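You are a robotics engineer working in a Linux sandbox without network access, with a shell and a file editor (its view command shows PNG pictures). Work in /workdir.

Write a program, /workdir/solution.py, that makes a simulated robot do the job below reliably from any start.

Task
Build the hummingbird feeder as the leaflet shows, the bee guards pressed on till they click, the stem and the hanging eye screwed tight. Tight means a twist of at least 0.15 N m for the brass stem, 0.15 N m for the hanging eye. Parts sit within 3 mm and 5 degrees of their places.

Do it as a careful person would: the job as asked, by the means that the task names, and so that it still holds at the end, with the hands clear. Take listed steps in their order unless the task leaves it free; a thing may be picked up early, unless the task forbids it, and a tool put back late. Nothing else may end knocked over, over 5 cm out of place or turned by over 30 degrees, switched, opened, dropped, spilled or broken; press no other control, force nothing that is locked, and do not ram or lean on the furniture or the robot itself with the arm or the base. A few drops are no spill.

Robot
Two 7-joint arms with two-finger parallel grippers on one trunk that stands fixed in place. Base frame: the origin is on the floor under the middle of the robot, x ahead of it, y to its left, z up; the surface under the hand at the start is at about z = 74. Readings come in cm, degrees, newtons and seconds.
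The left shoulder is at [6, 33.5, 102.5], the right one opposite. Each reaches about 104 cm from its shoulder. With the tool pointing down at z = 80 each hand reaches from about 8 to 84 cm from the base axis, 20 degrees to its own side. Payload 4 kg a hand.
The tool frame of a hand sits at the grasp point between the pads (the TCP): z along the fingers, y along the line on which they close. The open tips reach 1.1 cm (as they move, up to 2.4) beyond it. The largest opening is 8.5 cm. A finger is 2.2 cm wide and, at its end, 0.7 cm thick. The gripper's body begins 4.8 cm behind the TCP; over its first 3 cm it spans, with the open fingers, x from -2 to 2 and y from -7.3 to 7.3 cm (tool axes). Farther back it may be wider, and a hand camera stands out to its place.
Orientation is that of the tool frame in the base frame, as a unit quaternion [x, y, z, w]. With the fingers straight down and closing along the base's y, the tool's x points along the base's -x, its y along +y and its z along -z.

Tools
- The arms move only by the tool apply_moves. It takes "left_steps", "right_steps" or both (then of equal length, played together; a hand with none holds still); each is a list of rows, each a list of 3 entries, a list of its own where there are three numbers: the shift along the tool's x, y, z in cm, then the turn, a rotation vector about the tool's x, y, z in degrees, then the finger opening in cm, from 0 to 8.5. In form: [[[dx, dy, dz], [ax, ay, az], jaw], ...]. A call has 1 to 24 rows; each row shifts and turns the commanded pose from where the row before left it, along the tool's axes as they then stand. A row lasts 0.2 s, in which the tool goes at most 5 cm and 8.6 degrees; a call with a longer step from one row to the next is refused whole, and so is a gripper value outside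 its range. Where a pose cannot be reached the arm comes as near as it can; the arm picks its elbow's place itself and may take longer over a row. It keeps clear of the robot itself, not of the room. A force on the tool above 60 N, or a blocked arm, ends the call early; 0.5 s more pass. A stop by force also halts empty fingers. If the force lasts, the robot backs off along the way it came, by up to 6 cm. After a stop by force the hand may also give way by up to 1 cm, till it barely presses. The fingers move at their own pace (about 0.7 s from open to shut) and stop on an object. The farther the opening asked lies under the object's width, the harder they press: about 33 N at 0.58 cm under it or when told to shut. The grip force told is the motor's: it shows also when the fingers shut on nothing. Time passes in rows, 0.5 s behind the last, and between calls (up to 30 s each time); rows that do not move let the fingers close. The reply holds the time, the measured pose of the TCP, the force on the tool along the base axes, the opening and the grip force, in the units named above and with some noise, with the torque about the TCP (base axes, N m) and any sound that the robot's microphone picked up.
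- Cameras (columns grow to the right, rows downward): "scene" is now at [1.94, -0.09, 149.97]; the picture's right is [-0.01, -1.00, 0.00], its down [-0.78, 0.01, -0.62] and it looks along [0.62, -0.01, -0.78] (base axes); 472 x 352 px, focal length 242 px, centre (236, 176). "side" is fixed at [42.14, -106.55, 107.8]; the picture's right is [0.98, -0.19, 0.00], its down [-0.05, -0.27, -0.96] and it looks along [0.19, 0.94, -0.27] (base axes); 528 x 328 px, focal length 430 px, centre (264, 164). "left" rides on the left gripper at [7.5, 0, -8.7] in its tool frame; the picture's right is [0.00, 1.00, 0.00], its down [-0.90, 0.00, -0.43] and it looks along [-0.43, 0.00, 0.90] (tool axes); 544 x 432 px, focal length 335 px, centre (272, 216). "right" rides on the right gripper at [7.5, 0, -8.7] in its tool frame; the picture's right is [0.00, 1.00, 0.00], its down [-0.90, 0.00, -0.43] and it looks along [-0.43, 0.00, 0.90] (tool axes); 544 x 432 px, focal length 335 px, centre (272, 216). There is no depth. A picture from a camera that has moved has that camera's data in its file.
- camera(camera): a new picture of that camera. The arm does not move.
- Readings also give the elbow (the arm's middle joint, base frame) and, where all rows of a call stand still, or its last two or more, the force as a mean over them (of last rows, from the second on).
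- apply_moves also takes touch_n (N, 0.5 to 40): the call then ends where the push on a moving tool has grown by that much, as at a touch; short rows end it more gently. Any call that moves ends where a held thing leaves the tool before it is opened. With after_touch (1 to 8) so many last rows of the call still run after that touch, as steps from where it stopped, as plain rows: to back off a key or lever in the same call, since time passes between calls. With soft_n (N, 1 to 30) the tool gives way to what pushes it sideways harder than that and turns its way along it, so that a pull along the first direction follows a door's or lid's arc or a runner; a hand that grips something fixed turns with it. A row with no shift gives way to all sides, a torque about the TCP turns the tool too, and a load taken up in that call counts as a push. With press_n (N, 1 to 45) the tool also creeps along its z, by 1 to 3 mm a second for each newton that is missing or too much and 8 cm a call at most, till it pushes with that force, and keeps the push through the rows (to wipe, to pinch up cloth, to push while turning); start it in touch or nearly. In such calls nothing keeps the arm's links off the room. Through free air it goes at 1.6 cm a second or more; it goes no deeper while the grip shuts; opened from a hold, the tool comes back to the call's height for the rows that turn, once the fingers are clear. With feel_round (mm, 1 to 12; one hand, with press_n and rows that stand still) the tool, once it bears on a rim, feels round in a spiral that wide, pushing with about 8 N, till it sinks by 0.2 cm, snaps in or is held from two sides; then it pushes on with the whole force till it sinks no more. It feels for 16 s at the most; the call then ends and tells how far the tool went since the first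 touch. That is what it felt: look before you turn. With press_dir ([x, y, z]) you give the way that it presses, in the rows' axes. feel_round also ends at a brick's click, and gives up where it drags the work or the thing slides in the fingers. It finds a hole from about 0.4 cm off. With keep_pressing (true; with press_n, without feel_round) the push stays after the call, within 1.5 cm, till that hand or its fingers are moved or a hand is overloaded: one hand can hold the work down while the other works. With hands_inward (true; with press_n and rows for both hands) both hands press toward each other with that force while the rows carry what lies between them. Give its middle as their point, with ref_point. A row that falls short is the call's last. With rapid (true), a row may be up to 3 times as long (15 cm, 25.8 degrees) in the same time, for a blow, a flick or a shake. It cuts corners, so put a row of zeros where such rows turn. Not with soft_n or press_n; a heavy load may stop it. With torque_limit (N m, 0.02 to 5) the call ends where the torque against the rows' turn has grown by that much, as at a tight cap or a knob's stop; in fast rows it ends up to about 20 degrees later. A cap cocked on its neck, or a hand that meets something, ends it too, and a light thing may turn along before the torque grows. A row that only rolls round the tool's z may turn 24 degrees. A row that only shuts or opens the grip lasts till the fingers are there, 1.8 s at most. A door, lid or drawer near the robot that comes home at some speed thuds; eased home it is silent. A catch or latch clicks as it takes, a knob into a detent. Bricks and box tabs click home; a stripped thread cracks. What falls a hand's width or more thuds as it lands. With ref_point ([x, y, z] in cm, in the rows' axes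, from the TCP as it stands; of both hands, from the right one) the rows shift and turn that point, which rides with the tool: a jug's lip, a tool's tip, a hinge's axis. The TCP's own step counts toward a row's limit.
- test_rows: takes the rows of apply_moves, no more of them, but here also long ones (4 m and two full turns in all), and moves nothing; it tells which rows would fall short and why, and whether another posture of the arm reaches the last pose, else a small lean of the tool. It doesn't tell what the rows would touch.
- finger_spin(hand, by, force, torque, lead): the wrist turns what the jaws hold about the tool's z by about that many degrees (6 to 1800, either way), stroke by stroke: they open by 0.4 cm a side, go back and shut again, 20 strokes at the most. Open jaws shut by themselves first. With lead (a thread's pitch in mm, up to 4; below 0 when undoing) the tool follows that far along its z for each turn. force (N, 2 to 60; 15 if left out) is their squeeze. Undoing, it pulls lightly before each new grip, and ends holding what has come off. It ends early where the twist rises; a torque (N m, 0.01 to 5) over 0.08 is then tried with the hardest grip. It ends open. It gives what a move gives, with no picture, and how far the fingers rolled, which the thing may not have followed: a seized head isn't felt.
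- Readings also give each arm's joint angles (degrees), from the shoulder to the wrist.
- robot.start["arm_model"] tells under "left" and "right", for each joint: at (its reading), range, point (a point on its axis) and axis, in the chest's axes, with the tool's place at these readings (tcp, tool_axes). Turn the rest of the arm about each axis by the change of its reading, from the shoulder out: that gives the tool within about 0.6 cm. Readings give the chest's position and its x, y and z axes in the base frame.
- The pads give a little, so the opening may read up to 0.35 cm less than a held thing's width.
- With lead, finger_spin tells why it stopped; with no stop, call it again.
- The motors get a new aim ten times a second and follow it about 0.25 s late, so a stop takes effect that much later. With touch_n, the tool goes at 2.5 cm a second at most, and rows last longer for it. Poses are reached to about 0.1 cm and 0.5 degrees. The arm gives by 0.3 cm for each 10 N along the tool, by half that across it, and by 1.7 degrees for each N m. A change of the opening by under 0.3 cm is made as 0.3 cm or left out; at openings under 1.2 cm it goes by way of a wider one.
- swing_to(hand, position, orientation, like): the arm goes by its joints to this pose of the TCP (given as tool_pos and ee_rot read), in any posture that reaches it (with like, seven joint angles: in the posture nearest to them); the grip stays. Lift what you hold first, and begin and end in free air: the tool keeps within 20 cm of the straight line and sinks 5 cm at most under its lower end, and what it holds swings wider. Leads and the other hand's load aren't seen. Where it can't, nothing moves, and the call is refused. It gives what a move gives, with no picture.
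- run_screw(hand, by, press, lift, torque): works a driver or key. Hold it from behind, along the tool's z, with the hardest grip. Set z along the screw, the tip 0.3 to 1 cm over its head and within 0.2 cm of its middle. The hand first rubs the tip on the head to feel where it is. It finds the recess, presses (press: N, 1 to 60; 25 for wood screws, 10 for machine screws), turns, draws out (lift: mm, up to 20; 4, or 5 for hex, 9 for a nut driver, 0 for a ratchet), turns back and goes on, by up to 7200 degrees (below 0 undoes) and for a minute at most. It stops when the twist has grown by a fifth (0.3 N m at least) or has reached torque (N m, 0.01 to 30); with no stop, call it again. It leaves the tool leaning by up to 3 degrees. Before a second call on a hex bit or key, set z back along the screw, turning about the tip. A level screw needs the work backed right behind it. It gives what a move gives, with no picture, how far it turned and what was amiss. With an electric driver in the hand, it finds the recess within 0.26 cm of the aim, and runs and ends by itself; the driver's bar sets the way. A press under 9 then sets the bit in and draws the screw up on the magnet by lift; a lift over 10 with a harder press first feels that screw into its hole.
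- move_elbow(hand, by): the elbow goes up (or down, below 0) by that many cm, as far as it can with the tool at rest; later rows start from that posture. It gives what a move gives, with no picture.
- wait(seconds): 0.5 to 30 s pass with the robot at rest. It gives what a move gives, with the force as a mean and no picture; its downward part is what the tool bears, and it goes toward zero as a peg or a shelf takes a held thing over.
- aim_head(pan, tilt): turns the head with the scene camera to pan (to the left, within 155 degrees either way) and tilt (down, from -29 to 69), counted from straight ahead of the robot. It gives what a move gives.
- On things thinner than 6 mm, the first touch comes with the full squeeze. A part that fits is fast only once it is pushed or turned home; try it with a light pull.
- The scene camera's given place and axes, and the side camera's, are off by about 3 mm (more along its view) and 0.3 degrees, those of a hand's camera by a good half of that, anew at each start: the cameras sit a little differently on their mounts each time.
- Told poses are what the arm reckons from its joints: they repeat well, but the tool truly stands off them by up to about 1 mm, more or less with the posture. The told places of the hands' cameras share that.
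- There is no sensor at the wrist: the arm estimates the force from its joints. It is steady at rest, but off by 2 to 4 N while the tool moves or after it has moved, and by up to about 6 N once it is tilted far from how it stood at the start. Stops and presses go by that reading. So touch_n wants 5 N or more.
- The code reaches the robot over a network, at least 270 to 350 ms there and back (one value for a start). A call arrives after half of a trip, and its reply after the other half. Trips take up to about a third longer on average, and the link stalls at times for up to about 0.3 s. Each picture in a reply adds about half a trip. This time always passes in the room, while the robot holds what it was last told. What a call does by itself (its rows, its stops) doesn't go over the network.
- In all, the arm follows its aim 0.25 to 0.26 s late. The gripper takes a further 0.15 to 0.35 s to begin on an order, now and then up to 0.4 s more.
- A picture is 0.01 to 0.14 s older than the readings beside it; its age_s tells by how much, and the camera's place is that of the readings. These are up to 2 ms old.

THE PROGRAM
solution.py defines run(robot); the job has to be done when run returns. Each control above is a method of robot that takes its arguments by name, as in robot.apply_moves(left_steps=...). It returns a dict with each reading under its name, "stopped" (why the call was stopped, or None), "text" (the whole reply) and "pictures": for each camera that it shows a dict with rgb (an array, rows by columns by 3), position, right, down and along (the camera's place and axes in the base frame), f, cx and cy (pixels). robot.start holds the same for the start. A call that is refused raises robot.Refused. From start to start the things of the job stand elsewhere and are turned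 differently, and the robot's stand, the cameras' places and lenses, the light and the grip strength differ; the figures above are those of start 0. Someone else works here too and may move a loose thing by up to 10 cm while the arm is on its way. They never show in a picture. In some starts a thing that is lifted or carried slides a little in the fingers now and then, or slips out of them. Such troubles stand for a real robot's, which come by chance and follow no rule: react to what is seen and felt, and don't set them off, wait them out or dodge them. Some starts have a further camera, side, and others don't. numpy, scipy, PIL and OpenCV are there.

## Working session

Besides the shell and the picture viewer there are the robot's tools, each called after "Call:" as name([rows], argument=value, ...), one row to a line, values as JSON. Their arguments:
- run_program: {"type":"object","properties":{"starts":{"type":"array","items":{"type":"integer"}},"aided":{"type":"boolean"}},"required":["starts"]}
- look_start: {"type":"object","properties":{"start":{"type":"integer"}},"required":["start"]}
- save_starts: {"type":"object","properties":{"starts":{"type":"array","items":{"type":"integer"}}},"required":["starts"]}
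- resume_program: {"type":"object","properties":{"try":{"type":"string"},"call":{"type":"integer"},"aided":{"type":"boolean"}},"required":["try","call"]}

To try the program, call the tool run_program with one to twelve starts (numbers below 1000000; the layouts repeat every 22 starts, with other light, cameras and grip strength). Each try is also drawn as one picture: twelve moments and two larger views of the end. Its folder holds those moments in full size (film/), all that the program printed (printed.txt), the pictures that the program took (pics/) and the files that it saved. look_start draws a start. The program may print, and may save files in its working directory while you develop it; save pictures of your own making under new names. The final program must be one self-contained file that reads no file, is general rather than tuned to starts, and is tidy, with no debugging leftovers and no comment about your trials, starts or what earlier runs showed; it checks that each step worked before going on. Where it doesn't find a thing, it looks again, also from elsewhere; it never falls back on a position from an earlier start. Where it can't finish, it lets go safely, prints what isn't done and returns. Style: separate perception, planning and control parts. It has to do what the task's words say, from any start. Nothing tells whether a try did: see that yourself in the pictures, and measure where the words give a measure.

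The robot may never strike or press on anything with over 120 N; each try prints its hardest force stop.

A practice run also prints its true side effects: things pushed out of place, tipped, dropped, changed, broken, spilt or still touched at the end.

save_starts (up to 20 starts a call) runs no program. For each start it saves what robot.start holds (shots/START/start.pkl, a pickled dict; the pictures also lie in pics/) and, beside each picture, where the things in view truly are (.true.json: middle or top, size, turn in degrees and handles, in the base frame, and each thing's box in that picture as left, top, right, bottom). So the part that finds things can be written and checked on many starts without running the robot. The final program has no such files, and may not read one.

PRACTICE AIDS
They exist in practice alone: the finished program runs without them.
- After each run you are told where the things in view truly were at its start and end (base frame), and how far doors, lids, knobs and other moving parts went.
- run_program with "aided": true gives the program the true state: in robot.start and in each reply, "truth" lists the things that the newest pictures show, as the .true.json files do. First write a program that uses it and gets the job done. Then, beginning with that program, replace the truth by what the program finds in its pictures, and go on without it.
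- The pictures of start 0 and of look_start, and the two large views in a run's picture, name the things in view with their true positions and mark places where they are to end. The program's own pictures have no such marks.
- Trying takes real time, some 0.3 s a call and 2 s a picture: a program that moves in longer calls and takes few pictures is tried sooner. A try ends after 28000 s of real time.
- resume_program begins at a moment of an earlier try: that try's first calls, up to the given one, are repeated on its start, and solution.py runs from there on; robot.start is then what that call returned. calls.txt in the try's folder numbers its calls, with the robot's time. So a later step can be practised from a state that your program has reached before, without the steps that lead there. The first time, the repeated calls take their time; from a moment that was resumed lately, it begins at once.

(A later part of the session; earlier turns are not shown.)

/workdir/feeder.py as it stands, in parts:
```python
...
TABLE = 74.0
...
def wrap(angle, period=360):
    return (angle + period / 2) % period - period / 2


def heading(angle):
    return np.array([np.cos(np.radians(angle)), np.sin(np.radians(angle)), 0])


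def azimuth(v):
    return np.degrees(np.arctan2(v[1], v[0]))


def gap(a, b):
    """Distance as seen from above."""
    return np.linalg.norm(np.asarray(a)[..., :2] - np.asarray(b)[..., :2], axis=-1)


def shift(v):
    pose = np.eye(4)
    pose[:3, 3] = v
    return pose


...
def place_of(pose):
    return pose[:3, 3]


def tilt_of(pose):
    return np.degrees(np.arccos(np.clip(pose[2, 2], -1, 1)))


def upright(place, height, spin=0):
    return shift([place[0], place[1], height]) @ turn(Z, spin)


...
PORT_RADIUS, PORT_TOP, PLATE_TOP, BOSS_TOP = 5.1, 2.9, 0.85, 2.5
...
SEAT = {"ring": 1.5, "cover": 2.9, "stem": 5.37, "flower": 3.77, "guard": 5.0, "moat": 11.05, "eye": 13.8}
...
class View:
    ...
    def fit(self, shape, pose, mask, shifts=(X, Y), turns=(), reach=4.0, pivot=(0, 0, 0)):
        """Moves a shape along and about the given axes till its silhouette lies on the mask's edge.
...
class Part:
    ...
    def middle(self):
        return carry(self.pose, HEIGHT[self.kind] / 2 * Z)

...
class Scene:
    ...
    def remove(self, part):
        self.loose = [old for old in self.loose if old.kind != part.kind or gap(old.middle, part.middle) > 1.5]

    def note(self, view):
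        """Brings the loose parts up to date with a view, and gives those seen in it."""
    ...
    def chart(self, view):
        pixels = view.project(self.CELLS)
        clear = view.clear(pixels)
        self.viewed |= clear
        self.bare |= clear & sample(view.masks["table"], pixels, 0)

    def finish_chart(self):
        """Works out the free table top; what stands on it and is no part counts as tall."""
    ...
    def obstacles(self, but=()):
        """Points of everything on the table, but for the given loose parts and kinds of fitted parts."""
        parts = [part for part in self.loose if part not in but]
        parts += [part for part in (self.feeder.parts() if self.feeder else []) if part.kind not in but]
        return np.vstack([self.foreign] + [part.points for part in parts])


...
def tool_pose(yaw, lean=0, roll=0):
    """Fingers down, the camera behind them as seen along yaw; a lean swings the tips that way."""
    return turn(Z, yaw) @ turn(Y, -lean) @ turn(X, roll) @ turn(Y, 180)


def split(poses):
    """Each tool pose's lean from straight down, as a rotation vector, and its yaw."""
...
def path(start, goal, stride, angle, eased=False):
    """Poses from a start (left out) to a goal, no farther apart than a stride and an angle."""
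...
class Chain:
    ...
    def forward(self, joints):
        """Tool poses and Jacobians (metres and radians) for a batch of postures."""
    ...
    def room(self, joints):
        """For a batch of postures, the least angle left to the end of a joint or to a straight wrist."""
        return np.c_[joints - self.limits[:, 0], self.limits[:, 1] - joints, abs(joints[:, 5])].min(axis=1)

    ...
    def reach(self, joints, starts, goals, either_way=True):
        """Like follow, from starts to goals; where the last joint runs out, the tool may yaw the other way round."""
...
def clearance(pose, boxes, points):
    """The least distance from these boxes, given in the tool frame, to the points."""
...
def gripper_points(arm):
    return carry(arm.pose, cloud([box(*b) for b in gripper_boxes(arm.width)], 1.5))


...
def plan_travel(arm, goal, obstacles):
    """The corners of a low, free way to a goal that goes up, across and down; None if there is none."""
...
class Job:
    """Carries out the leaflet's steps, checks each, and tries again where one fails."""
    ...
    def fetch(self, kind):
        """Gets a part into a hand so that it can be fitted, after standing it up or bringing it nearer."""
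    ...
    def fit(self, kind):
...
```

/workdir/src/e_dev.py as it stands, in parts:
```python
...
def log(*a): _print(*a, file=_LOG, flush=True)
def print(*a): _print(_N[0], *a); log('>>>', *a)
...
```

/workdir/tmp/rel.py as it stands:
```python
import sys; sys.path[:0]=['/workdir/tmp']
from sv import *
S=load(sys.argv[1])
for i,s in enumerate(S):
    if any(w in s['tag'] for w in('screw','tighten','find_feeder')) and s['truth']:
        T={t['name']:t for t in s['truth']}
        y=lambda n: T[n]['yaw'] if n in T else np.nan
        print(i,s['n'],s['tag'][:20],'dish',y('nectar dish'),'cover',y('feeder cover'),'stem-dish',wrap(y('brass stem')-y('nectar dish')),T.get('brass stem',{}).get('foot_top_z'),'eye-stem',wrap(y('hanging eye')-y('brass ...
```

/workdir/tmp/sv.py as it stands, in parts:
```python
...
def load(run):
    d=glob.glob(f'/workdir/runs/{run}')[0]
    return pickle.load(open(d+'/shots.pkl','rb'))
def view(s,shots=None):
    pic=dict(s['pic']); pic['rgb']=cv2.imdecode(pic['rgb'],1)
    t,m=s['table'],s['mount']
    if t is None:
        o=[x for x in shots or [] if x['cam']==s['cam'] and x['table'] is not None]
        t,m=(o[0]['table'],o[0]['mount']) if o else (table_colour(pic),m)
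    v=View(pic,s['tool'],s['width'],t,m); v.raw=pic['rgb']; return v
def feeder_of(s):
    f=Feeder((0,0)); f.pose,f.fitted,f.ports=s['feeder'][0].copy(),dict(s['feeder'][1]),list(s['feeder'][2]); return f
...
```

View /workdir/runs/023_start11/film.png

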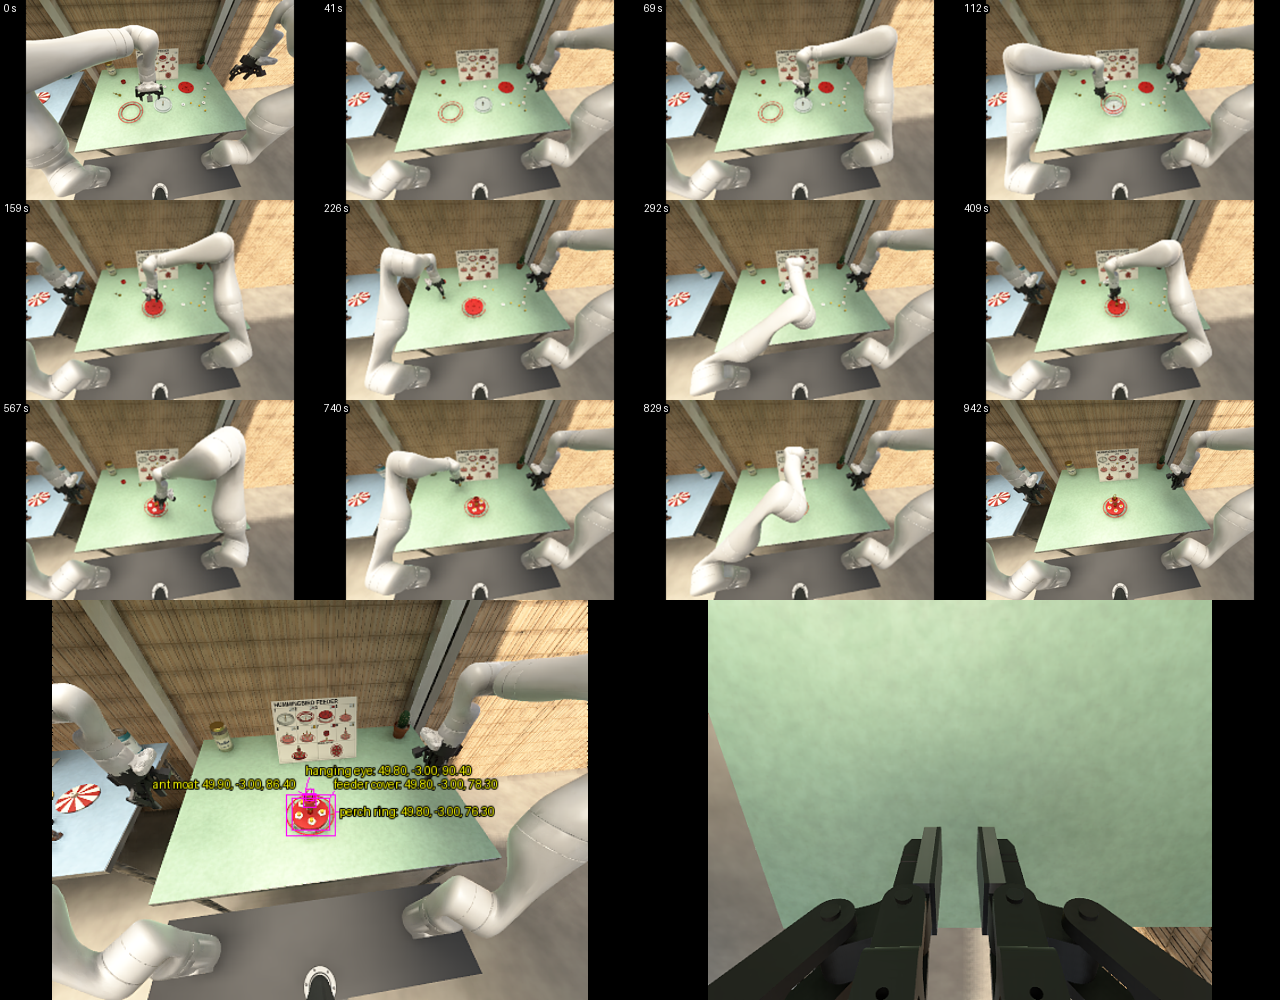

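```bash
cd /workdir; cat > tmp/lg.sh <<'E'
#!/bin/bash
# usage: lg.sh run from to : log lines of calls from..to
awk -v a=$2 -v b=$3 '/^[0-9]+ /{n=$1} n>=a&&n<=b' /workdir/runs/$1/log.txt | sed 's/stopped in row/stop row/; s/ (\(right\|left\) hand): the force on the tool changed by as mu//; s/   */ /g; s/\[ /[/g; s/fit.fetch.take/f.f.t/; s/ tilt 0//' | cut -c1-${4:-200}
E
chmod +x tmp/lg.sh; tmp/lg.sh 023_start0 100 127 | grep -v follow; grep -n "^ *127\|^127" runs/023_start0/calls.txt | cut -c1-300; ls runs/023_start0
```

```text
100 f.f.t.pinch.look shot 29
 measure_held (0.0) shift [0.01 -0.01 0. ] stem [48.9 22.93 78.7 ] t0 q1.00 true [48.9, 22.9, 78.7] yaw -85.0 err [-0. 0.03]
 plan_seating (0.0) [57.17 -0.85 87.95] y-74 l0 port None
 plan_seating (0.0) [57.17 -0.85 87.95] y-74 l0 port None
101 fit.line_up.travel.move 218s l 15 [57.57 -2.3 91.46] y-73 l0.3 w 0.56 F [0 0 -1] M -0.06 q [40 50 15 54 -12 77 -134] 
102 fit.line_up.look shot 30
 measure_held (0.0) shift [0.11 -0.34 0. ] stem [57.67 -2.65 87.58] t0 q1.00 true [57.6, -2.3, 87.6] yaw -113.0 err [0.07 -0.35]
103 fit.insert.move 220s l 2 [57.05 -0.9 89.55] y-74 l0.1 w 0.56 F [-1 -1 -1] M -0.17 q [40 49 15 60 -12 72 -132] 
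104 fit.insert.feel 224s l 11 [57.05 -0.9 88.36] y-74 l0.1 w 0.56 F [-2 2 8] M 0.0 q [40 49 15 62 -12 71 -132] 
105 fit.stroke 230s l 19 [57.02 -0.91 87.91] y-73 l0.2 w 3.2 F [0 0 0] M 0.17 q [60 63 72 63 -58 87 -109] 
106 screw_down.sight_feeder.look shot 31
107 screw_down.stroke 238s l 21 [57.13 -1.15 86.83] y-73 l0.2 w 3.23 F [0 0 0] M -0.14 q [60 65 73 64 -60 87 -108] 
108 screw_down.sight_feeder.look shot 32
109 screw_down.stroke 246s l 21 [57.22 -1.35 86.75] y-74 l0.4 w 3.23 F [0 0 0] M -0.04 q [60 65 73 63 -60 87 -108] 
110 screw_down.sight_feeder.look shot 33
111 screw_down.stroke 254s l 21 [57.41 -1.43 86.71] y-73 l0.2 w 3.23 F [0 -2 0] M 0.1 q [60 65 72 63 -60 87 -109] 
112 screw_down.sight_feeder.look shot 34
113 screw_down.stroke 262s l 21 [57.53 -1.54 86.71] y-74 l0.2 w 3.23 F [0 0 0] M 0.01 q [60 65 72 62 -60 87 -109] 
114 screw_down.sight_feeder.look shot 35
115 screw_down.stroke 270s l 21 [57.69 -1.7 86.74] y-74 l0.0 w 3.23 F [0 0 0] M -0.04 q [59 65 72 61 -60 88 -110] 
116 screw_down.sight_feeder.look shot 36
117 screw_down.stroke 278s l 21 [57.67 -1.78 86.73] y-74 l0.3 w 3.23 F [0 0 0] M 0.01 q [60 65 72 61 -60 87 -109] 
118 screw_down.sight_feeder.look shot 37
119 screw_down.stroke 286s l 21 [57.75 -1.84 86.8 ] y-74 l0.1 w 3.23 F [0 0 -1] M -0.04 q [59 65 72 61 -60 88 -110] 
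120 screw_down.sight_feeder.look shot 38
121 screw_down.stroke 294s l 21 [57.82 -1.74 86.74] y-74 l0.1 w 3.23 F [0 1 -1] M 0.0 q [59 65 71 61 -59 87 -110] 
122 screw_down.sight_feeder.look shot 39
123 screw_down.stroke 302s l 21 [57.91 -1.67 86.78] y-74 l0.0 w 3.17 F [-1 -1 -1] M -0.04 q [59 65 71 60 -59 87 -110] 
124 screw_down.sight_feeder.look shot 40
125 tighten_stem.move 305s l 5 [57.95 -1.63 95.02] y-74 l0.2 w 3.17 F [0 0 0] M -0.14 q [57 60 73 52 -56 96 -114] 
126 tighten_stem.hold_down.sight_feeder.look shot 41
 find_ports (0.1) True spin -81.0 true [58.0, -1.7, 78.3] yaw -135.0 err [-0.04 0.01]
 plan_hold (0.0) [51.85 -0.72 80.37] y-9 l35
127 tighten_stem.hold_down.travel.move 308s r 17 [45.87 -10.42 91.92] y-28 l26.7 w 0.0 F [-1 -1 1] M 0.0 q [11 26 -44 115 60 49 59] right hand out of reach, approached as far as the arm can: row 12 (r
>>> Trouble: the right arm didn't get through: None.
127:127 308.4 s apply_moves
calls.txt
film
film.png
log.txt
pics
printed.txt
shots.pkl
solution.py
```

```bash
cd /workdir; tmp/lg.sh 023_start1 78 112; python3 tmp/rel.py 023_start1 | head -30
```

```text
78 fit.fetch.put_down.travel.move 171s l 24 [49.2 21.33 83.77] y-85 l52.9 w 0.81 F [-2 0 -3] M -0.33 q [50 62 26 72 15 86 -130] 
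79 fit.fetch.put_down.travel.move 174s l 7 [49.27 21.35 79.75] y-80 l54.7 w 0.81 F [1 1 -4] M 0.2 q [51 67 28 72 14 83 -137] 
80 fit.fetch.put_down.feel 177s l 12 [49.37 21.22 78.21] y-80 l55.0 w 0.81 F [0 0 0] M -0.05 q [51 69 28 71 13 83 -137] 
81 fit.fetch.put_down.let_go.grip 178s l 2 [49.34 21.31 78.09] y-80 l55.0 w 2.76 F [1 -1 -3] M 0.21 q [51 69 28 71 13 83 -137] 
82 fit.fetch.put_down.rise.move 180s l 5 [49.32 21.22 87.11] y-80 l54.9 w 2.76 F [1 1 -3] M -0.1 q [51 60 28 72 16 89 -134] 
 plan_grasp (0.1) stem left fit 1.9 [49.04 22.94 82.59] y-45 l0
83 f.f.t.travel.move 184s l 14 [48.98 22.93 90.1 ] y-45 l0.0 w 2.76 F [0 0 -1] M 0.1 q [31 28 26 101 -14 54 -134] 
84 f.f.t.sight.look shot 25
 sight (0.1) stem [49.07 22.93 78.7 ] t0 q0.85 true [49.1, 23.0, 78.7] yaw -82.0 err [-0.03 -0.07]
 plan_grasp (0.1) stem left fit 0.4 [49.07 22.93 82.59] y-45 l0
85 f.f.t.pinch.travel.move 186s l 3 [49.03 22.92 86.81] y-45 l0.1 w 2.76 F [0 1 -2] M 0.07 q [30 31 25 103 -16 49 -133] 
86 f.f.t.pinch.feel 189s l 9 [49.06 22.99 82.53] y-45 l0.0 w 2.76 F [1 0 -1] M 0.22 q [28 35 23 106 -19 43 -130] 
87 f.f.t.pinch.grip 191s l 2 [49.07 22.99 82.56] y-45 l0.0 w 0.57 F [1 0 -1] M 0.22 q [28 35 23 106 -19 43 -130] 
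88 f.f.t.pinch.look shot 26
 measure_held (0.0) shift [-0.03 -0.01 0. ] stem [49.07 22.95 78.7 ] t0 q1.00 true [49.1, 23.0, 78.7] yaw -82.0 err [-0.03 -0.05]
 plan_seating (0.0) [53.01 -1.99 87.93] y-81 l0 port None
 plan_seating (0.0) [53.01 -1.99 87.93] y-81 l0 port None
89 fit.line_up.travel.move 195s l 15 [53.21 -3.49 91.47] y-81 l0.2 w 0.57 F [0 0 -3] M -0.02 q [44 45 14 63 -11 73 -129] 
90 fit.line_up.look shot 27
 measure_held (0.0) shift [0.04 -0.38 0. ] stem [53.21 -3.9 87.61] t0 q1.00 true [53.2, -3.5, 87.6] yaw -119.0 err [0.01 -0.4 ]
 follow (0.0) True [52.9 -1.94] spin -12.5 true [53.0, -1.9, 77.2] yaw -98.0 err [-0.1 -0.04]
91 fit.insert.move 197s l 2 [52.94 -1.92 89.58] y-81 l0.2 w 0.57 F [-1 0 -2] M 0.11 q [44 44 14 69 -11 68 -128] 
92 fit.insert.feel 200s l 11 [52.87 -1.89 88.37] y-81 l0.3 w 0.57 F [-1 1 1] M 0.09 q [44 45 14 70 -11 66 -128] stop row 11c
93 fit.stroke 207s l 19 [52.95 -1.95 88.37] y-81 l0.1 w 3.21 F [0 0 -2] M 0.11 q [66 61 72 71 -56 85 -101] 
94 screw_down.sight_feeder.look shot 28
 follow (0.0) True [52.89 -2.03] spin -41.5 true [52.9, -1.8, 77.2] yaw -127.0 err [-0.01 -0.23]
95 tighten_stem.move 210s l 5 [52.89 -1.86 95.06] y-81 l0.4 w 3.21 F [-1 0 0] M 0.01 q [66 56 73 65 -52 91 -104] 
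96 tighten_stem.hold_down.sight_feeder.look shot 29
 follow (0.0) True [52.87 -1.97] spin -41.5 true [52.9, -1.8, 77.2] yaw -127.0 err [-0.03 -0.17]
 find_ports (0.1) True spin -41.5 true [52.9, -1.8, 78.3] yaw -96.0 err [-0.03 -0.17]
 plan_hold (0.0) [54.21 -8.01 80.37] y103 l35
97 tighten_stem.hold_down.travel.move 216s r 24 [55.3 -15.78 90.48] y109 l33.7 w 0.0 F [1 -2 1] M -0.24 q [-12 43 -21 84 -22 62 -64] 
98 tighten_stem.hold_down.travel.move 217s r 3 [55.6 -14.69 90.2 ] y103 l35.1 w 0.0 F [1 0 1] M -0.04 q [-11 44 -20 83 -24 62 -69] 
99 tighten_stem.hold_down.settle.move 219s r 6 [54.16 -7.96 82.88] y102 l35.3 w 0.0 F [2 -1 1] M 0.11 q [-4 50 -21 89 -26 48 -69] 
100 tighten_stem.hold_down.feel 222s r 13 [54.13 -8. 80.34] y102 l35.1 w 0.0 F [0 -1 2] M -0.2 q [-4 52 -21 89 -27 46 -67] stop row 13
101 tighten_stem.hold_down.feel 224s r 5 [54.16 -7.97 80.31] y103 l35.3 w 0.0 F [-5 -4 23] M -0.19 q [-4 52 -21 89 -27 46 -67] 
102 tighten_stem.hold_down.look shot 30
 follow (0.0) True [52.91 -2. ] spin -41.5 true [52.9, -1.8, 77.2] yaw -127.0 err [0.01 -0.2 ]
 plan_nut_grip (0.1) [52.56 -1.38 81.98] y-60 l25
103 tighten_stem.travel.move 228s l 10 [52.51 -1.32 94.01] y-60 l25.0 w 3.81 F [1 1 0] M 0.06 q [72 46 75 97 -72 68 -99] 
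104 tighten_stem.settle.move 230s l 6 [52.55 -1.39 84.92] y-60 l24.9 w 3.81 F [0 0 -1] M 0.22 q [69 53 67 103 -83 62 -89] 
105 tighten_stem.feel 233s l 12 [52.57 -1.34 81.9 ] y-60 l24.9 w 3.81 F [2 0 0] M 0.08 q [68 56 65 104 -87 61 -85] 
106 tighten_stem.wrench.grip 234s l 2 [52.71 -1.22 82.01] y-60 l25.0 w 2.61 F [4 2 -1] M 0.14 q [68 56 65 104 -88 60 -86] 
107 tighten_stem.wrench 238s l 16 [53.12 -1.13 81.98] y-102 l25.0 w 2.61 F [2 3 0] M 0.26 q [53 59 58 86 -76 78 -55] 
108 tighten_stem.wrench.twist_released 240s l 0 [53.12 -1.13 81.98] y-102 l25.0 w 2.61 F [2 3 0] M 0.28 q [53 59 58 86 -76 78 -55] 
109 tighten_stem.wrench.twist_released.grip 241s l 2 [53. -1.23 81.91] y-102 l25.0 w 3.81 F [0 2 0] M 0.05 q [53 59 58 86 -76 78 -55] 
110 tighten_stem.wrench.twist_released 243s l 0 [53.01 -1.23 81.92] y-102 l25.0 w 3.81 F [0 2 0] M 0.06 q [53 59 58 86 -76 78 -55] 
>>> The brass stem took a twist of 0.22 N m.
111 tighten_stem.back_off.rise.move 245s l 6 [53.11 -1.3 93.87] y-102 l25.0 w 3.81 F [0 0 0] M 0.15 q [55 50 63 79 -68 87 -66] 
112 tighten_stem.back_off.rise.move 246s r 1 [53.98 -8. 81.58] y102 l34.8 w 0.0 F [1 -1 -1] M -0.03 q [-4 51 -20 89 -27 47 -68] 
28 94 screw_down.sight_fee dish -127.0 cover -96.0 stem-dish -173.0 [79.8, 89.2] eye-stem 95.0 [73.1, 76.5]
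29 96 tighten_stem.hold_do dish -127.0 cover -96.0 stem-dish -173.0 [79.8, 89.2] eye-stem 95.0 [73.1, 76.5]
30 102 tighten_stem.hold_do dish -127.0 cover -96.0 stem-dish -173.0 [79.7, 89.2] eye-stem 95.0 [73.1, 76.5]
```

```bash
cd /workdir; awk '/^[0-9]+ /&&$1<127&&$4=="r"' runs/023_start0/log.txt | tail -2 | cut -c1-200; for r in 023_start0 023_start2 023_start11 022_start0; do echo $r; grep -A2 "screw_down.sight" runs/$r/log.txt | grep follow | awk '{for(i=1;i<=NF;i++) if($i=="spin") printf "%s ", $(i+1)}'; echo; python3 tmp/rel.py $r | grep -i "screw\|tighten" | awk '{printf "%s:%s/%s ", $2,$9,$13}'; echo; done; cat tmp/rel.py
```

```text
81 fit.confirm.look_over.travel.move 173s r 7 [57.19 -0.93 93.91] y-30 l0.2 w 8.51 F [-2 -2  0] M -0.13 q [ 13  53 -48  57  36  83  98] 
83 fit.fetch.take.use.park.travel.move 178s r 16 [ 47.95 -45.97  98.02] y-90 l0.1 w 8.51 F [-1 -1 -1] M 0.26 q [-46  27 -43  92  19  69  89] 
023_start0
-19.5 -23.5 -26.5 -28.5 -30.5 -31.5 -34.5 -34.5 -44.5 -75.5 
106:-10.0/162.0 108:174.0/-18.0 110:-4.0/163.0 112:178.0/-17.0 114:-1.0/163.0 116:-180.0/-16.0 118:1.0/165.0 120:-178.0/-15.0 122:159.0/164.0 124:157.0/-17.0 126:157.0/-17.0 
023_start2
-25.5 -28.5 -30.5 -31.5 -32.5 -32.5 -33.5 -34.5 -40.5 -46.5 -74.5 
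118:-153.0/-55.0 120:28.0/127.0 122:-151.0/-52.0 124:31.0/128.0 126:-149.0/-52.0 128:31.0/129.0 130:-149.0/-51.0 132:32.0/129.0 134:6.0/-54.0 136:5.0/99.0 138:5.0/-90.0 140:5.0/-90.0 146:5.0/-90.0 
023_start11
21.0 17.0 13.0 10.0 6.0 4.0 2.0 1.0 16.0 8.0 7.0 6.0 5.0 4.0 2.0 2.0 1.0 -1.0 -32.0 
107:99.0/18.0 109:-77.0/-162.0 111:108.0/18.0 113:-68.0/-163.0 115:116.0/17.0 117:-62.0/-163.0 119:120.0/17.0 121:-59.0/-163.0 123:-106.0/16.0 125:-106.0/16.0 131:-106.0/16.0 354:-112.0/-87.0 356:-112.0/94.0 358:-112.0/-85.0 360:-112.0/96.0 362:-112.0/-83.0 364:-113.0/99.0 366:-112.0/-81.0 368:-112.0/100.0 370:-112.0/67.0 372:-112.0/64.0 373:-112.0/64.0 379:-112.0/64.0 
022_start0
-19.0 -22.0 -25.0 -27.0 -29.0 -30.0 -31.0 -32.0 -35.0 -66.0 
179:-2.0/157.0 181:-178.0/-24.0 183:5.0/156.0 185:-173.0/-24.0 187:10.0/155.0 189:-170.0/-25.0 191:11.0/155.0 193:-168.0/-25.0 195:162.0/154.0 197:161.0/-27.0 199:161.0/-27.0 205:161.0/-28.0 
import sys; sys.path[:0]=['/workdir/tmp']
from sv import *
S=load(sys.argv[1])
for i,s in enumerate(S):
    if any(w in s['tag'] for w in('screw','tighten','find_feeder')) and s['truth']:
        T={t['name']:t for t in s['truth']}
        y=lambda n: T[n]['yaw'] if n in T else np.nan
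        print(i,s['n'],s['tag'][:20],'dish',y('nectar dish'),'cover',y('feeder cover'),'stem-dish',wrap(y('brass stem')-y('nectar dish')),T.get('brass stem',{}).get('foot_top_z'),'eye-stem',wrap(y('hanging eye')-y('brass stem')),T.get('hanging eye',{}).get('foot_top_z'))
```

```bash
cd /workdir; tmp/lg.sh 023_start11 335 393 170 | grep -v "follow\|sight_feeder\|twist_released [0-9]"
```

```text
335 f.f.t.pinch.travel.move 767s l 8 [62.92 14.8 79.84] y-120 l45.1 w 3.76 F [-1 2 0] M 0.52 q [-5 73 -14 44 -25 88 -55] 
336 f.f.t.pinch.feel 769s l 7 [62.89 14.77 76.56] y-120 l45.2 w 3.76 F [1 2 0] M 0.39 q [-5 76 -14 44 -25 86 -54] 
337 f.f.t.pinch.grip 771s l 2 [62.92 14.76 76.68] y-121 l45.1 w 2.2 F [1 2 3] M 0.46 q [-5 76 -14 44 -25 86 -54] 
338 f.f.t.pinch.look shot 89
 measure_held (0.0) shift [0. 0.18 0. ] eye [63.03 15.13 74.78] t103 q1.00 true [63.2, 15.4, 74.8] yaw 151.0 tilt 103 err [-0.17 -0.27]
 plan_put_down (0.1) [64.78 17.24 76.33] y-100 l58
339 fit.fetch.put_down.travel.move 777s l 23 [64.74 17.29 77.78] y-100 l57.7 w 2.2 F [1 -1 -2] M 0.06 q [47 81 32 44 20 86 -120] 
340 fit.fetch.put_down.feel 780s l 12 [64.83 17.31 76.23] y-100 l57.8 w 2.2 F [2 -1 2] M 0.09 q [47 82 32 42 19 85 -121] 
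341 fit.fetch.put_down.let_go.grip 782s l 2 [64.79 17.31 76.03] y-100 l57.8 w 5.48 F [1 0 -1] M 0.15 q [47 83 32 42 19 86 -120] 
342 fit.fetch.put_down.rise.move 784s l 5 [64.74 17.27 83.13] y-99 l57.6 w 5.48 F [0 -1 -1] M -0.08 q [48 76 33 45 20 88 -117] 
 plan_grasp (0.0) eye left fit 2.9 [65.05 19.07 78.61] y170 l0
343 f.f.t.travel.move 789s l 19 [65.08 19.14 86.12] y170 l0.2 w 3.0 F [0 1 -1] M -0.04 q [8 50 -11 64 9 66 -9] 
344 f.f.t.sight.look shot 90
 sight (0.1) eye [65.36 18.81 76.6 ] t0 q0.88 true [65.4, 18.8, 76.6] yaw 163.0 err [-0.04 0.01]
 plan_grasp (0.0) eye left fit 0.3 [65.36 18.81 78.39] y164 l0
345 f.f.t.pinch.travel.move 791s l 3 [65.39 18.75 82.57] y164 l0.2 w 3.0 F [0 0 0] M 0.06 q [8 53 -12 65 11 63 -4] 
346 f.f.t.pinch.feel 794s l 9 [65.34 18.85 78.35] y164 l0.3 w 3.0 F [0 0 -2] M 0.01 q [8 56 -11 67 11 58 -4] 
347 f.f.t.pinch.grip 796s l 2 [65.33 18.83 78.4 ] y164 l0.1 w 0.48 F [0 0 -2] M 0.02 q [8 56 -11 67 11 58 -4] 
348 f.f.t.pinch.look shot 91
 measure_held (0.0) shift [0. 0.02 0. ] eye [65.37 18.84 76.6 ] t0 q1.00 true [65.4, 18.8, 76.6] yaw 164.0 err [-0.03 0.04]
 plan_seating (0.0) [49.92 -4.13 92.2 ] y157 l0 port None
 plan_seating (0.0) [49.92 -4.13 92.2 ] y157 l0 port None
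349 fit.line_up.travel.move 800s l 16 [48.49 -3.46 94.64] y157 l0.4 w 0.48 F [0 2 -1] M 0.01 q [33 40 -15 69 10 73 -25] 
350 fit.line_up.look shot 92
 measure_held (0.0) shift [-0.01 -0.01 0. ] eye [48.5 -3.45 92.84] t0 q1.00 true [48.6, -3.5, 92.9] yaw 157.0 err [-0.1 0.05]
351 fit.insert.move 802s l 2 [49.86 -4.14 93.81] y157 l0.2 w 0.48 F [0 1 -1] M -0.08 q [33 42 -15 66 11 73 -24] 
352 fit.insert.feel 805s l 11 [49.83 -4.1 92.6 ] y157 l0.2 w 0.48 F [-2 1 7] M -0.1 q [33 42 -15 68 11 71 -24] 
353 fit.stroke 813s l 19 [49.9 -4.21 92.18] y157 l0.1 w 4.48 F [0 0 -2] M 0.07 q [68 53 64 70 -46 83 13] 
 centre_on_brass (0.0) no
355 screw_down.stroke 821s l 21 [49.73 -4.36 92.5 ] y157 l0.1 w 4.48 F [-1 0 -1] M 0.02 q [69 53 66 70 -47 84 13] 
 centre_on_brass (0.0) no
357 screw_down.stroke 829s l 21 [49.7 -4.25 92.45] y157 l0.2 w 4.48 F [0 1 -2] M -0.01 q [70 54 68 70 -49 85 15] 
 centre_on_brass (0.0) no
359 screw_down.stroke 838s l 21 [49.76 -4.06 92.42] y157 l0.1 w 4.48 F [0 0 -1] M -0.09 q [70 55 69 70 -50 86 15] 
 centre_on_brass (0.0) no
361 screw_down.stroke 847s l 21 [49.6 -4.06 92.46] y157 l0.2 w 4.48 F [0 2 -1] M -0.02 q [71 56 71 71 -51 86 16] 
 centre_on_brass (0.0) no
363 screw_down.stroke 855s l 21 [49.67 -3.92 92.5 ] y157 l0.4 w 4.48 F [0 0 -2] M 0.07 q [71 56 73 71 -53 87 17] 
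 centre_on_brass (0.0) no
365 screw_down.stroke 863s l 21 [49.58 -3.6 92.45] y157 l0.3 w 4.48 F [-1 1 -2] M -0.01 q [71 57 75 72 -54 88 18] 
 centre_on_brass (0.0) no
367 screw_down.stroke 872s l 21 [49.59 -3.49 92.47] y157 l0.4 w 4.48 F [0 1 -2] M 0.11 q [72 58 77 72 -56 89 19] 
 centre_on_brass (0.0) no
369 screw_down.stroke 880s l 21 [49.67 -3.29 92.43] y157 l0.4 w 4.48 F [0 2 -2] M -0.04 q [72 58 78 72 -57 90 20] 
 centre_on_brass (0.0) no
371 screw_down.stroke 888s l 21 [49.67 -3.18 92.38] y157 l0.2 w 4.48 F [0 2 -1] M -0.06 q [72 59 80 72 -58 91 20] 
 centre_on_brass (0.0) no
 centre_on_brass (0.0) no
 find_ports (0.1) True spin -35.0 true [49.6, -3.1, 78.3] yaw -16.0 err [-0.01 0.01]
 plan_hold (0.0) [51.61 -8.94 80.37] y109 l35
374 tighten_eye.hold_down.travel.move 895s r 24 [53.73 -15.77 90.21] y111 l34.4 w 0.0 F [2 -2 -1] M 0.33 q [-7 42 -13 84 -26 67 -60] 
375 tighten_eye.hold_down.travel.move 896s r 2 [53.78 -15.42 90.19] y109 l35.0 w 0.0 F [2 -2 -2] M 0.28 q [-6 43 -13 84 -27 67 -61] 
376 tighten_eye.hold_down.settle.move 898s r 6 [51.53 -8.93 82.82] y109 l34.9 w 0.0 F [3 -2 2] M 0.36 q [0 48 -14 90 -30 53 -60] 
377 tighten_eye.hold_down.feel 902s r 13 [51.61 -8.99 80.36] y109 l34.9 w 0.0 F [3 -3 2] M 0.4 q [-1 50 -14 91 -31 50 -58] stop row 13
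378 tighten_eye.hold_down.feel 903s r 5 [51.64 -8.97 80.33] y109 l35.1 w 0.0 F [-1 -6 24] M 0.42 q [-1 51 -14 91 -31 50 -57] 
379 tighten_eye.hold_down.look shot 104
 centre_on_brass (0.0) no
380 tighten_eye.wrench.grip 906s l 2 [49.67 -3.1 92.37] y157 l0.2 w 0.44 F [-1 1 -1] M -0.03 q [72 59 80 72 -58 91 21] 
381 tighten_eye.wrench 910s l 11 [49.72 -2.99 92.37] y130 l0.3 w 0.48 F [4 0 -2] M 0.41 q [71 57 75 72 -54 88 46] 
383 tighten_eye.wrench.twist_released.grip 914s l 2 [49.7 -2.98 92.39] y130 l0.3 w 4.48 F [0 2 -1] M -0.08 q [71 57 75 72 -54 88 46] 
>>> The hanging eye took a twist of 0.36 N m.
385 tighten_eye.back_off.rise.move 918s l 5 [49.58 -3.13 97.42] y128 l0.3 w 4.48 F [0 1 0] M -0.04 q [70 54 76 67 -52 93 45] 
386 tighten_eye.back_off.rise.move 919s r 1 [51.52 -9. 81.47] y109 l35.1 w 0.0 F [3 -2 0] M 0.4 q [0 49 -14 91 -31 52 -59] 
387 tighten_eye.back_off.move 921s r 6 [53.48 -14.5 90.09] y109 l34.9 w 0.0 F [0 -1 0] M 0.12 q [-5 42 -12 84 -28 66 -61] 
>>> The feeder is built.
388 withdraw.park.travel.move 926s l 16 [48.15 45.93 98.07] y90 l0.2 w 4.48 F [-1 1 -1] M -0.11 q [25 33 68 94 -31 75 138] 
389 withdraw.park.unwind 932s l 0 [47.96 46.02 97.97] y90 l0.3 w 4.48 F [1 1 -2] M -0.05 q [-47 28 -44 92 20 69 89] 
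390 withdraw.free_hand.grip 933s r 2 [53.46 -14.45 90.09] y109 l34.5 w 1.48 F [2 -1 0] M 0.18 q [-5 42 -12 84 -28 67 -62] 
391 withdraw.free_hand.rise.move 935s r 5 [53.48 -14.39 98.31] y109 l34.8 w 1.48 F [2 -3 -2] M 0.2 q [-5 36 -11 78 -28 77 -67] 
392 withdraw.park.travel.move 941s r 24 [47.99 -45.64 97.88] y-92 l0.7 w 1.48 F [-1 -1 1] M 0.05 q [-43 26 -38 92 16 68 90] 
393 withdraw.park.travel.move 942s r 2 [47.97 -46. 97.85] y-90 l0.2 w 1.48 F [0 2 0] M 0.05 q [-43 26 -38 92 17 68 91] 
```

```bash
cd /workdir; tmp/lg.sh 023_start1 196 209 190; tmp/lg.sh 023_start2 247 266 190
```

```text
196 fit.rise.move 422s r 5 [51.01 -6.63 88.39] y-78 l0.2 w 3.21 F [1 0 -1] M -0.23 q [9 43 -38 83 28 63 50] 
197 fit.confirm.look shot 54
 follow (0.0) True [53.29 -1.89] spin -41.5 true [53.1, -1.7, 77.2] yaw -126.0 err [0.19 -0.19]
 shows (0.0) guard True true [51.0, -6.4, 79.8] yaw 102.0 err [0.26 -0.17]
 plan_grasp (0.2) guard right fit 5.6 [77.06 -1.82 77.05] y0 l15
198 f.f.t.travel.move 427s r 15 [75.54 -1.88 84.27] y-0 l14.9 w 3.21 F [0 1 0] M -0.19 q [17 70 -43 35 50 72 138] 
199 f.f.t.sight.look shot 55
 sight (0.1) guard [77.08 -1.86 74.81] t90 q0.90 true [77.3, -1.7, 74.8] yaw -175.0 err [-0.22 -0.16]
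 plan_grasp (0.1) guard right bring 13.7 [76.8 -1.86 76.8 ] y0 l15
200 f.f.t.pinch.travel.move 429s r 7 [76.78 -1.97 79.21] y0 l14.9 w 2.88 F [-1 -1 2] M 0.07 q [17 75 -42 33 51 69 139] 
201 f.f.t.pinch.settle.move 430s r 1 [76.83 -1.83 79.22] y0 l14.8 w 2.88 F [-1 -1 1] M 0.07 q [17 75 -42 32 51 69 139] 
202 f.f.t.pinch.feel 432s r 5 [76.79 -1.89 76.72] y0 l14.8 w 2.88 F [0 -1 2] M -0.05 q [17 77 -43 33 53 67 138] 
203 f.f.t.pinch.grip 434s r 2 [76.84 -1.85 76.77] y0 l14.9 w 1.59 F [0 -1 2] M -0.03 q [17 77 -43 33 53 67 138] 
204 f.f.t.pinch.look shot 56
 measure_held (0.0) shift [-0.14 -0.07 0. ] guard [76.94 -1.92 74.81] t90 q1.00 true [77.3, -1.7, 74.8] yaw -174.0 err [-0.36 -0.22]
 plan_put_down (0.2) [62.93 -20.9 76.77] y-20 l15
>>> Trouble: no free way for the right arm.
 plan_put_down (0.2) [62.93 -20.9 76.77] y-20 l15
>>> Trouble: no free way for the right arm.
 plan_put_down (0.2) [62.93 -20.9 76.77] y-20 l15
>>> Trouble: no free way for the right arm.
 plan_put_down (0.2) [62.93 -20.9 76.77] y-20 l15
>>> Trouble: no free way for the right arm.
 plan_put_down (0.2) [62.93 -20.9 76.77] y-20 l15
>>> Trouble: no free way for the right arm.
>>> Not done: bee guard put on, bee guard put on, bee guard put on, bee guard put on, ant moat put on, hanging eye put on, hanging eye screwed down, hanging eye tightened.
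 plan_put_down (0.2) [62.93 -20.9 76.77] y-20 l15
205 withdraw.feel 437s r 2 [76.8 -1.86 77.17] y0 l14.9 w 1.59 F [0 -2 -1] M -0.17 q [17 76 -43 34 53 68 138] 
206 withdraw.let_go.grip 439s r 2 [76.81 -1.86 77.17] y0 l14.9 w 2.97 F [0 -2 -1] M -0.17 q [17 76 -43 33 53 68 138] 
207 withdraw.rise.move 441s r 6 [76.81 -1.86 87.13] y0 l14.9 w 2.97 F [1 0 0] M -0.15 q [19 71 -44 25 50 78 143] 
208 withdraw.park.move 443s r 6 [76.68 -1.94 95.6 ] y0 l15.2 w 2.97 F [1 1 0] M -0.36 q [26 72 -42 1 49 93 154] right hand out of reach, approached as far as the arm can: row 5 (row 
209 withdraw.park.unwind 448s r 0 [47.93 -46.01 98.03] y-90 l0.2 w 2.97 F [2 -1 -1] M -0.13 q [-47 28 -44 92 20 69 88] 
247 f.f.t.travel.move 584s l 24 [59.73 15.82 82.85] y-110 l43.4 w 3.01 F [0 0 2] M 0.33 q [-11 58 -14 74 -32 66 -51] 
248 f.f.t.travel.move 586s l 3 [60.16 14.66 82.29] y-104 l45.0 w 3.01 F [0 -1 1] M 0.33 q [-10 59 -13 72 -34 67 -56] 
249 f.f.t.sight.look shot 65
250 f.f.t.sight.rise.move 588s l 5 [60.07 14.59 89.35] y-104 l44.9 w 8.53 F [1 0 0] M 0.23 q [-9 53 -13 71 -34 73 -61] 
251 f.f.t.sight.look shot 66
252 f.f.t.sight.rise.move 591s l 6 [60.09 14.63 98.41] y-104 l44.8 w 8.53 F [0 0 3] M 0.29 q [-9 47 -13 65 -34 82 -68] 
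253 f.f.t.sight.look shot 67
>>> Trouble: the bee guard isn't where it was.
254 recover.look_over.travel.move 594s l 11 [60.39 15.09 95.99] y-120 l0.3 w 8.53 F [-1 1 1] M 0.16 q [19 39 1 66 -1 75 -78] 
255 recover.look_over.look shot 68
256 recover.find_feeder.look_over.travel.move 598s l 10 [56.71 -3.36 99.95] y-120 l0.3 w 8.53 F [0 1 2] M 0.19 q [36 47 0 43 0 89 -96] 
257 recover.find_feeder.look_over.look shot 69
 follow (0.0) True [55.78 -4.73] spin -77.0 true [55.9, -4.7, 77.2] yaw 148.0 err [-0.12 -0.03]
 plan_grasp (0.1) guard right fit 5.5 [79.82 -9.83 77.05] y-135 l15
258 f.f.t.use.park.travel.move 604s l 24 [47.91 46.03 97.97] y90 l0.2 w 8.53 F [1 -1 2] M 0.17 q [-39 24 -31 92 13 67 95] 
259 f.f.t.travel.move 608s r 16 [78.72 -10.88 84.4 ] y-135 l15.1 w 3.19 F [1 0 0] M 0.01 q [9 66 -17 36 8 66 28] 
260 f.f.t.sight.look shot 70
 sight (0.1) guard [80.12 -9.68 74.78] t0 q0.85 true [80.1, -9.6, 74.8] yaw -102.0 err [0.02 -0.08]
 plan_grasp (0.1) guard right fit 3.2 [79.9 -9.9 77.05] y-135 l15
261 f.f.t.pinch.travel.move 612s r 7 [79.89 -9.9 79.55] y-135 l15.0 w 3.19 F [0 0 0] M 0.08 q [11 72 -16 31 8 64 28] 
262 f.f.t.pinch.feel 614s r 5 [79.94 -9.88 77.08] y-135 l15.0 w 3.19 F [2 -1 0] M 0.09 q [10 73 -16 32 9 62 28] 
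263 f.f.t.pinch.grip 615s r 2 [79.94 -9.88 77.11] y-135 l15.0 w 1.61 F [2 -1 0] M 0.09 q [10 73 -16 32 9 62 28] 
264 f.f.t.pinch.look shot 71
 measure_held (0.0) shift [0. -0.01 0. ] guard [80.13 -9.7 74.78] t0 q1.00 true [80.1, -9.7, 74.8] yaw -102.0 err [0.03 -0. ]
 plan_seating (0.1) [61.01 -5.39 82.11] y-52 l15 port 1
 plan_seating (0.1) [61.01 -5.39 82.11] y-52 l15 port 1
>>> Trouble: no free way for the right arm.
 plan_put_down (0.1) [64.81 -23.18 77.11] y-135 l15
>>> Trouble: no free way for the right arm.
 plan_put_down (0.1) [64.81 -23.18 77.11] y-135 l15
>>> Trouble: no free way for the right arm.
 plan_put_down (0.1) [64.81 -23.18 77.11] y-135 l15
>>> Trouble: no free way for the right arm.
>>> Not done: bee guard put on, bee guard put on, bee guard put on, bee guard put on, bee guard put on, ant moat put on, hanging eye put on, hanging eye screwed down, hanging eye tightened.
 plan_put_down (0.1) [64.81 -23.18 77.11] y-135 l15
265 withdraw.feel 618s r 2 [79.9 -9.88 77.54] y-135 l15.0 w 1.61 F [1 -1 0] M -0.12 q [10 73 -16 32 9 62 28] 
266 withdraw.let_go.grip 620s r 2 [79.9 -9.88 77.53] y-135 l15.0 w 3.19 F [1 -1 0] M -0.13 q [10 73 -16 32 9 62 28] 
```

```bash
cd /workdir; cat > tmp/rp.py <<'E'
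"""replay helpers: scene and arm at a given call of a run"""
import sys,re; sys.path[:0]=['/workdir/tmp']
from sv import *
import feeder as F
def joints_at(run,hand,n):
    q=None
    for l in open(glob.glob(f'/workdir/runs/{run}')[0]+'/log.txt'):
        m=re.match(r'(\d+) \S* \d+s (\w) \d+ \[(.*?)\].* w (\S+) .* q \[(.*?)\]',l)
        if m and int(m[1])<=n and m[2]==hand[0]: q=np.array(m[5].split(),float); w=float(m[4]); p=np.array(m[3].split(),float)
    return q,w,p
def job_at(run,n,S=None,verbose=False):
    S=S or load(run); st=pickle.load(open('/workdir/shots/0/start.pkl','rb'))
    class R: start=st
    job=Job(R); sc=job.scene
    for s in S:
        if s['n']>n: break
        if s['feeder']: sc.feeder=feeder_of(s)
        t=s['tag']
        if t.startswith('first_look') or t.endswith('sight.look') or 'look_over' in t and 'confirm' not in t or 'search' in t:
            v=view(s,S); seen=sc.note(v)
            if verbose: print(s['n'],t,[(p.kind,p.middle[:2].round(1).tolist(),round(tilt_of(p.pose)),round(p.quality,2)) for p in seen])
            if t.startswith('first_look'): sc.chart(v); last=s['n']
            elif not sc.room.any(): sc.finish_chart()
        if t.endswith('pinch.look'):
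            c=min(sc.loose,key=lambda p:gap(p.middle,place_of(s['tool']))-10*(p.kind=='ring')*(gap(p.middle,place_of(s['tool']))<11)); sc.loose.remove(c)
    for h,a in job.arms.items():
        q,w,p=joints_at(run,h,n); T=a.chain.forward(q[None])[0][0]; T[:3,3]=p
        job.link.readings.update({h+'_joint angles':q,h+'_width':w,h+'_tool_pos':p,h+'_ee_rot':Rotation.from_matrix(T[:3,:3]).as_quat()}); a.aim=a.pose; a.jaw=w
    return job
E
python3 - <<'E'
import sys; sys.path[:0]=['/workdir/tmp']
from rp import *
job=job_at('023_start0',126); a=job.arms['right']; f=job.feeder; f.pose=upright(f.place,TABLE,-81)
for angle, lean in itertools.product(azimuth(f.pose[:3, 0]) + 36 + 72 * np.arange(5), (35, -35)):
    spot = f.place + 5.7 * heading(angle) + (SEAT["cover"] + PLATE_TOP) * Z
    pose=shift(spot) @ tool_pose(angle + 180 * (lean > 0), lean)
    e,m=a.chain.reach(a.joints,a.pose,(pose@shift(-12*Z))[None]); e2,m2=a.chain.reach(e,(pose@shift(-12*Z))[None],pose[None])
    print(round(wrap(angle)),lean,e.round(),m.round(),e2.round(),m2.round(),a.chain.room(e2).round())
print(a.chain.limits.T)
job=job_at('023_start2',264); a=job.arms['right']
print([(p.kind,p.middle[:2].round().tolist()) for p in job.scene.loose])
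goal=shift([64.81,-23.18,78.6])@tool_pose(-135,15)
ob=np.vstack([job.scene.obstacles(),gripper_points(job.arms['left'])])
print(plan_travel(a,goal,ob) is not None,[ (round(clearance(shift(u*Z)@a.pose,a.boxes,ob),1)) for u in range(0,26,2)], job.scene.foreign[:,:2].min(0), job.scene.foreign[:,:2].max(0))
fo=job.scene.foreign[job.scene.foreign[:,2]<75.5]; print(fo[gap(fo,place_of(a.pose))<16][:,:2].astype(int).tolist())
E
```

```text
-45 35 [[  7.  82. -17.   2. -13. 116. -62.]] [-90.] [[ 17. 104. -18. -36. -16. 128. -68.]] [-40.] [-38.]
-45 -35 [[ 12.  83. -52. -16.  25. 128. 122.]] [-90.] [[ 25. 100. -54. -36.  27. 127. 128.]] [-16.] [-38.]
27 35 [[ 22.  60. -63.  17.  33. 105. -19.]] [-90.] [[ 26.  73. -82. -11.  52. 126. -10.]] [-90.] [-13.]
27 -35 [[ 23.  63. -80.  17.  34. 109. 133.]] [-90.] [[ 54.  92. -59. -11. 108. 139. 205.]] [-90.] [-30.]
99 35 [[ 59.  92. -21. -24.  55. 131.  68.]] [-90.] [[ 51.  96. -26. -16.  57. 117.  64.]] [-11.] [-18.]
99 -35 [[  52.   93.    7.  -22.   22.  134. -119.]] [-90.] [[  49.   83.    4.   16.   23.  104. -127.]] [6.] [13.]
171 35 [[ 34.  39. -37. 108.  75.  58.  54.]] [27.] [[ 31.  52. -30. 104.  90.  51.  48.]] [37.] [41.]
171 -35 [[  57.   33.   -2.  109.   59.   40. -115.]] [26.] [[  54.   47.    6.  105.   73.   27. -126.]] [27.] [27.]
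-117 35 [[ -8.  32. -20. 116. -55.  22. -75.]] [22.] [[ -8.  52. -33. 110. -63.   3. -64.]] [3.] [3.]
-117 -35 [[-26.  39. -47. 115.  -2.  14.  57.]] [14.] [[-10.  53. -36. 110.  -1.   1.  55.]] [1.] [1.]
[[-175. -126. -175.    2. -175. -117. -175.]
 [ 175.  126.  175.  145.  175.  117.  175.]]
[('eye', [61.0, 41.0]), ('guard', [42.0, -39.0]), ('guard', [83.0, -30.0]), ('guard', [83.0, -40.0]), ('dish', [56.0, -4.0]), ('guard', [38.0, -26.0]), ('moat', [46.0, 19.0])]
True [np.float64(1.5), np.float64(1.5), np.float64(1.5), np.float64(1.5), np.float64(1.5), np.float64(1.5), np.float64(1.5), np.float64(1.5), np.float64(1.5), np.float64(1.5), np.float64(1.6), np.float64(3.0), np.float64(3.0)] [ 86. -59.] [115.  47.]
[[86, -20], [86, -19], [86, -18], [86, -17], [86, -16], [87, -20], [87, -15], [87, -14], [87, -13], [87, -12], [87, -11], [87, -10], [87, -9], [87, -8], [87, -7], [88, -20], [88, -6], [88, -5], [88, -4], [88, -3], [88, -2], [88, -1], [88, 0], [88, 1], [88, 2], [88, 3], [89, -20], [90, -20], [91, -20], [92, -20]]
```

```bash
cd /workdir; python3 - <<'E'
import sys; sys.path[:0]=['/workdir/tmp']
from rp import *
job=job_at('023_start1',204); a=job.arms['right']
goal=shift([62.93,-20.9,78.3])@tool_pose(-20,15)
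ob=np.vstack([job.scene.obstacles(),gripper_points(job.arms['left'])])
print(plan_travel(a,goal,ob) is not None,[ float(round(clearance(shift(u*Z)@a.pose,a.boxes,ob),1)) for u in range(0,26,2)],[ float(round(clearance(shift(u*Z)@goal,a.boxes,ob),1)) for u in range(0,26,2)])
S=load('023_start2'); job=job_at('023_start2',200,S)
print([(p.kind,p.middle[:2].round().tolist(),round(tilt_of(p.pose)),round(p.quality,2)) for p in job.scene.loose])
E
grep -n "plan_grasp.*guard\|plan_site" runs/023_start2/log.txt; grep -A20 "first_look (" runs/023_start2/log.txt | cut -c1-120 | grep -v flower; python3 tmp/sv.py 023_start1 55 56
```

```text
False [1.3, 1.3, 1.3, 1.3, 1.3, 1.3, 1.3, 1.3, 1.3, 1.3, 1.3, 1.7, 2.5] [3.0, 3.0, 3.0, 3.0, 3.0, 3.0, 3.0, 3.0, 3.0, 3.0, 3.0, 3.0, 3.0]
[('moat', [46.0, 19.0], 0, np.float64(0.92)), ('eye', [61.0, 41.0], 103, np.float64(0.83)), ('guard', [42.0, -39.0], 0, np.float64(0.85)), ('flower', [45.0, -22.0], 0, np.float64(1.0)), ('flower', [45.0, -32.0], 0, np.float64(1.05)), ('guard', [38.0, -26.0], 0, np.float64(0.86)), ('guard', [80.0, -10.0], 0, np.float64(0.82)), ('guard', [83.0, -30.0], 0, np.float64(0.84)), ('flower', [61.0, -41.0], 0, np.float64(1.03)), ('guard', [83.0, -40.0], 0, np.float64(0.82)), ('guard', [59.0, 9.0], 90, np.float64(0.59)), ('dish', [56.0, -4.0], 0, np.float64(0.9))]
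48:      plan_site (0.0) [56. -4. 74.] ['flower']
396:      plan_grasp (0.1) guard left raise 3.4 [59.08 10.48 76.66] y-104 l45
411:      plan_grasp (0.1) guard right fit 5.5 [79.82 -9.83 77.05] y-135 l15
416:      plan_grasp (0.1) guard right fit 3.2 [79.9  -9.9  77.05] y-135 l15
      first_look (4.4) [array([0.05, 0.13, 0.18]), array([ 0.22, -0.12,  0.07])] foreign 3349
         moat [46.46 19.49 75.4 ] t0 q0.92 true [46.3, 19.4, 75.4] yaw 127.0 tilt 0 err [0.16 0.09]
         stem [55.28 10.74 75.  ] t95 q0.89 true [55.1, 10.7, 75.0] yaw -124.0 tilt 95 err [0.18 0.04]
         ring [65.14 25.04 74.8 ] t0 q0.81 true [65.0, 25.0, 74.8] yaw -90.0 tilt 0 err [0.14 0.04]
         eye [61.02 41.06 74.78] t103 q0.83 true [60.9, 41.0, 74.8] yaw 64.0 tilt 103 err [0.12 0.06]
         guard [ 42.22 -38.69  74.78] t0 q0.85 true [42.3, -38.8, 74.8] yaw 130.0 tilt 0 err [-0.08  0.11]
         guard [ 37.84 -25.77  74.78] t0 q0.86 true [37.8, -25.8, 74.8] yaw 114.0 tilt 0 err [0.04 0.03]
         dish [62.14 -1.21 77.2 ] t0 q0.85 true [62.1, -1.2, 77.2] yaw -87.0 tilt 0 err [ 0.04 -0.01]
         guard [80.22 -9.63 74.78] t0 q0.82 true [80.1, -9.6, 74.8] yaw -102.0 tilt 0 err [ 0.12 -0.03]
         cover [ 61.19 -24.1   75.45] t0 q0.91 true [61.1, -24.1, 75.4] yaw -166.0 tilt 0 err [ 0.09 -0.  ]
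         guard [ 82.71 -30.29  74.78] t0 q0.84 true [82.6, -30.3, 74.8] yaw -149.0 tilt 0 err [0.11 0.01]
         guard [ 82.73 -39.64  74.78] t0 q0.82 true [82.6, -39.7, 74.8] yaw 16.0 tilt 0 err [0.13 0.06]
31 place_dish.take.use.park.travel.move 68s r 10 [ 47.97 -45.97  98.01] y-90 l0.3 w 8.53 F [-1 -1  0] M 0.02 q [-49  29 
32 place_dish.take.travel.move 72s l 16 [47.65  0.86 83.98] y30 l0.4 w 4.84 F [0 0 2] M 0.07 q [ 11  52 -51  85  43  64 
```

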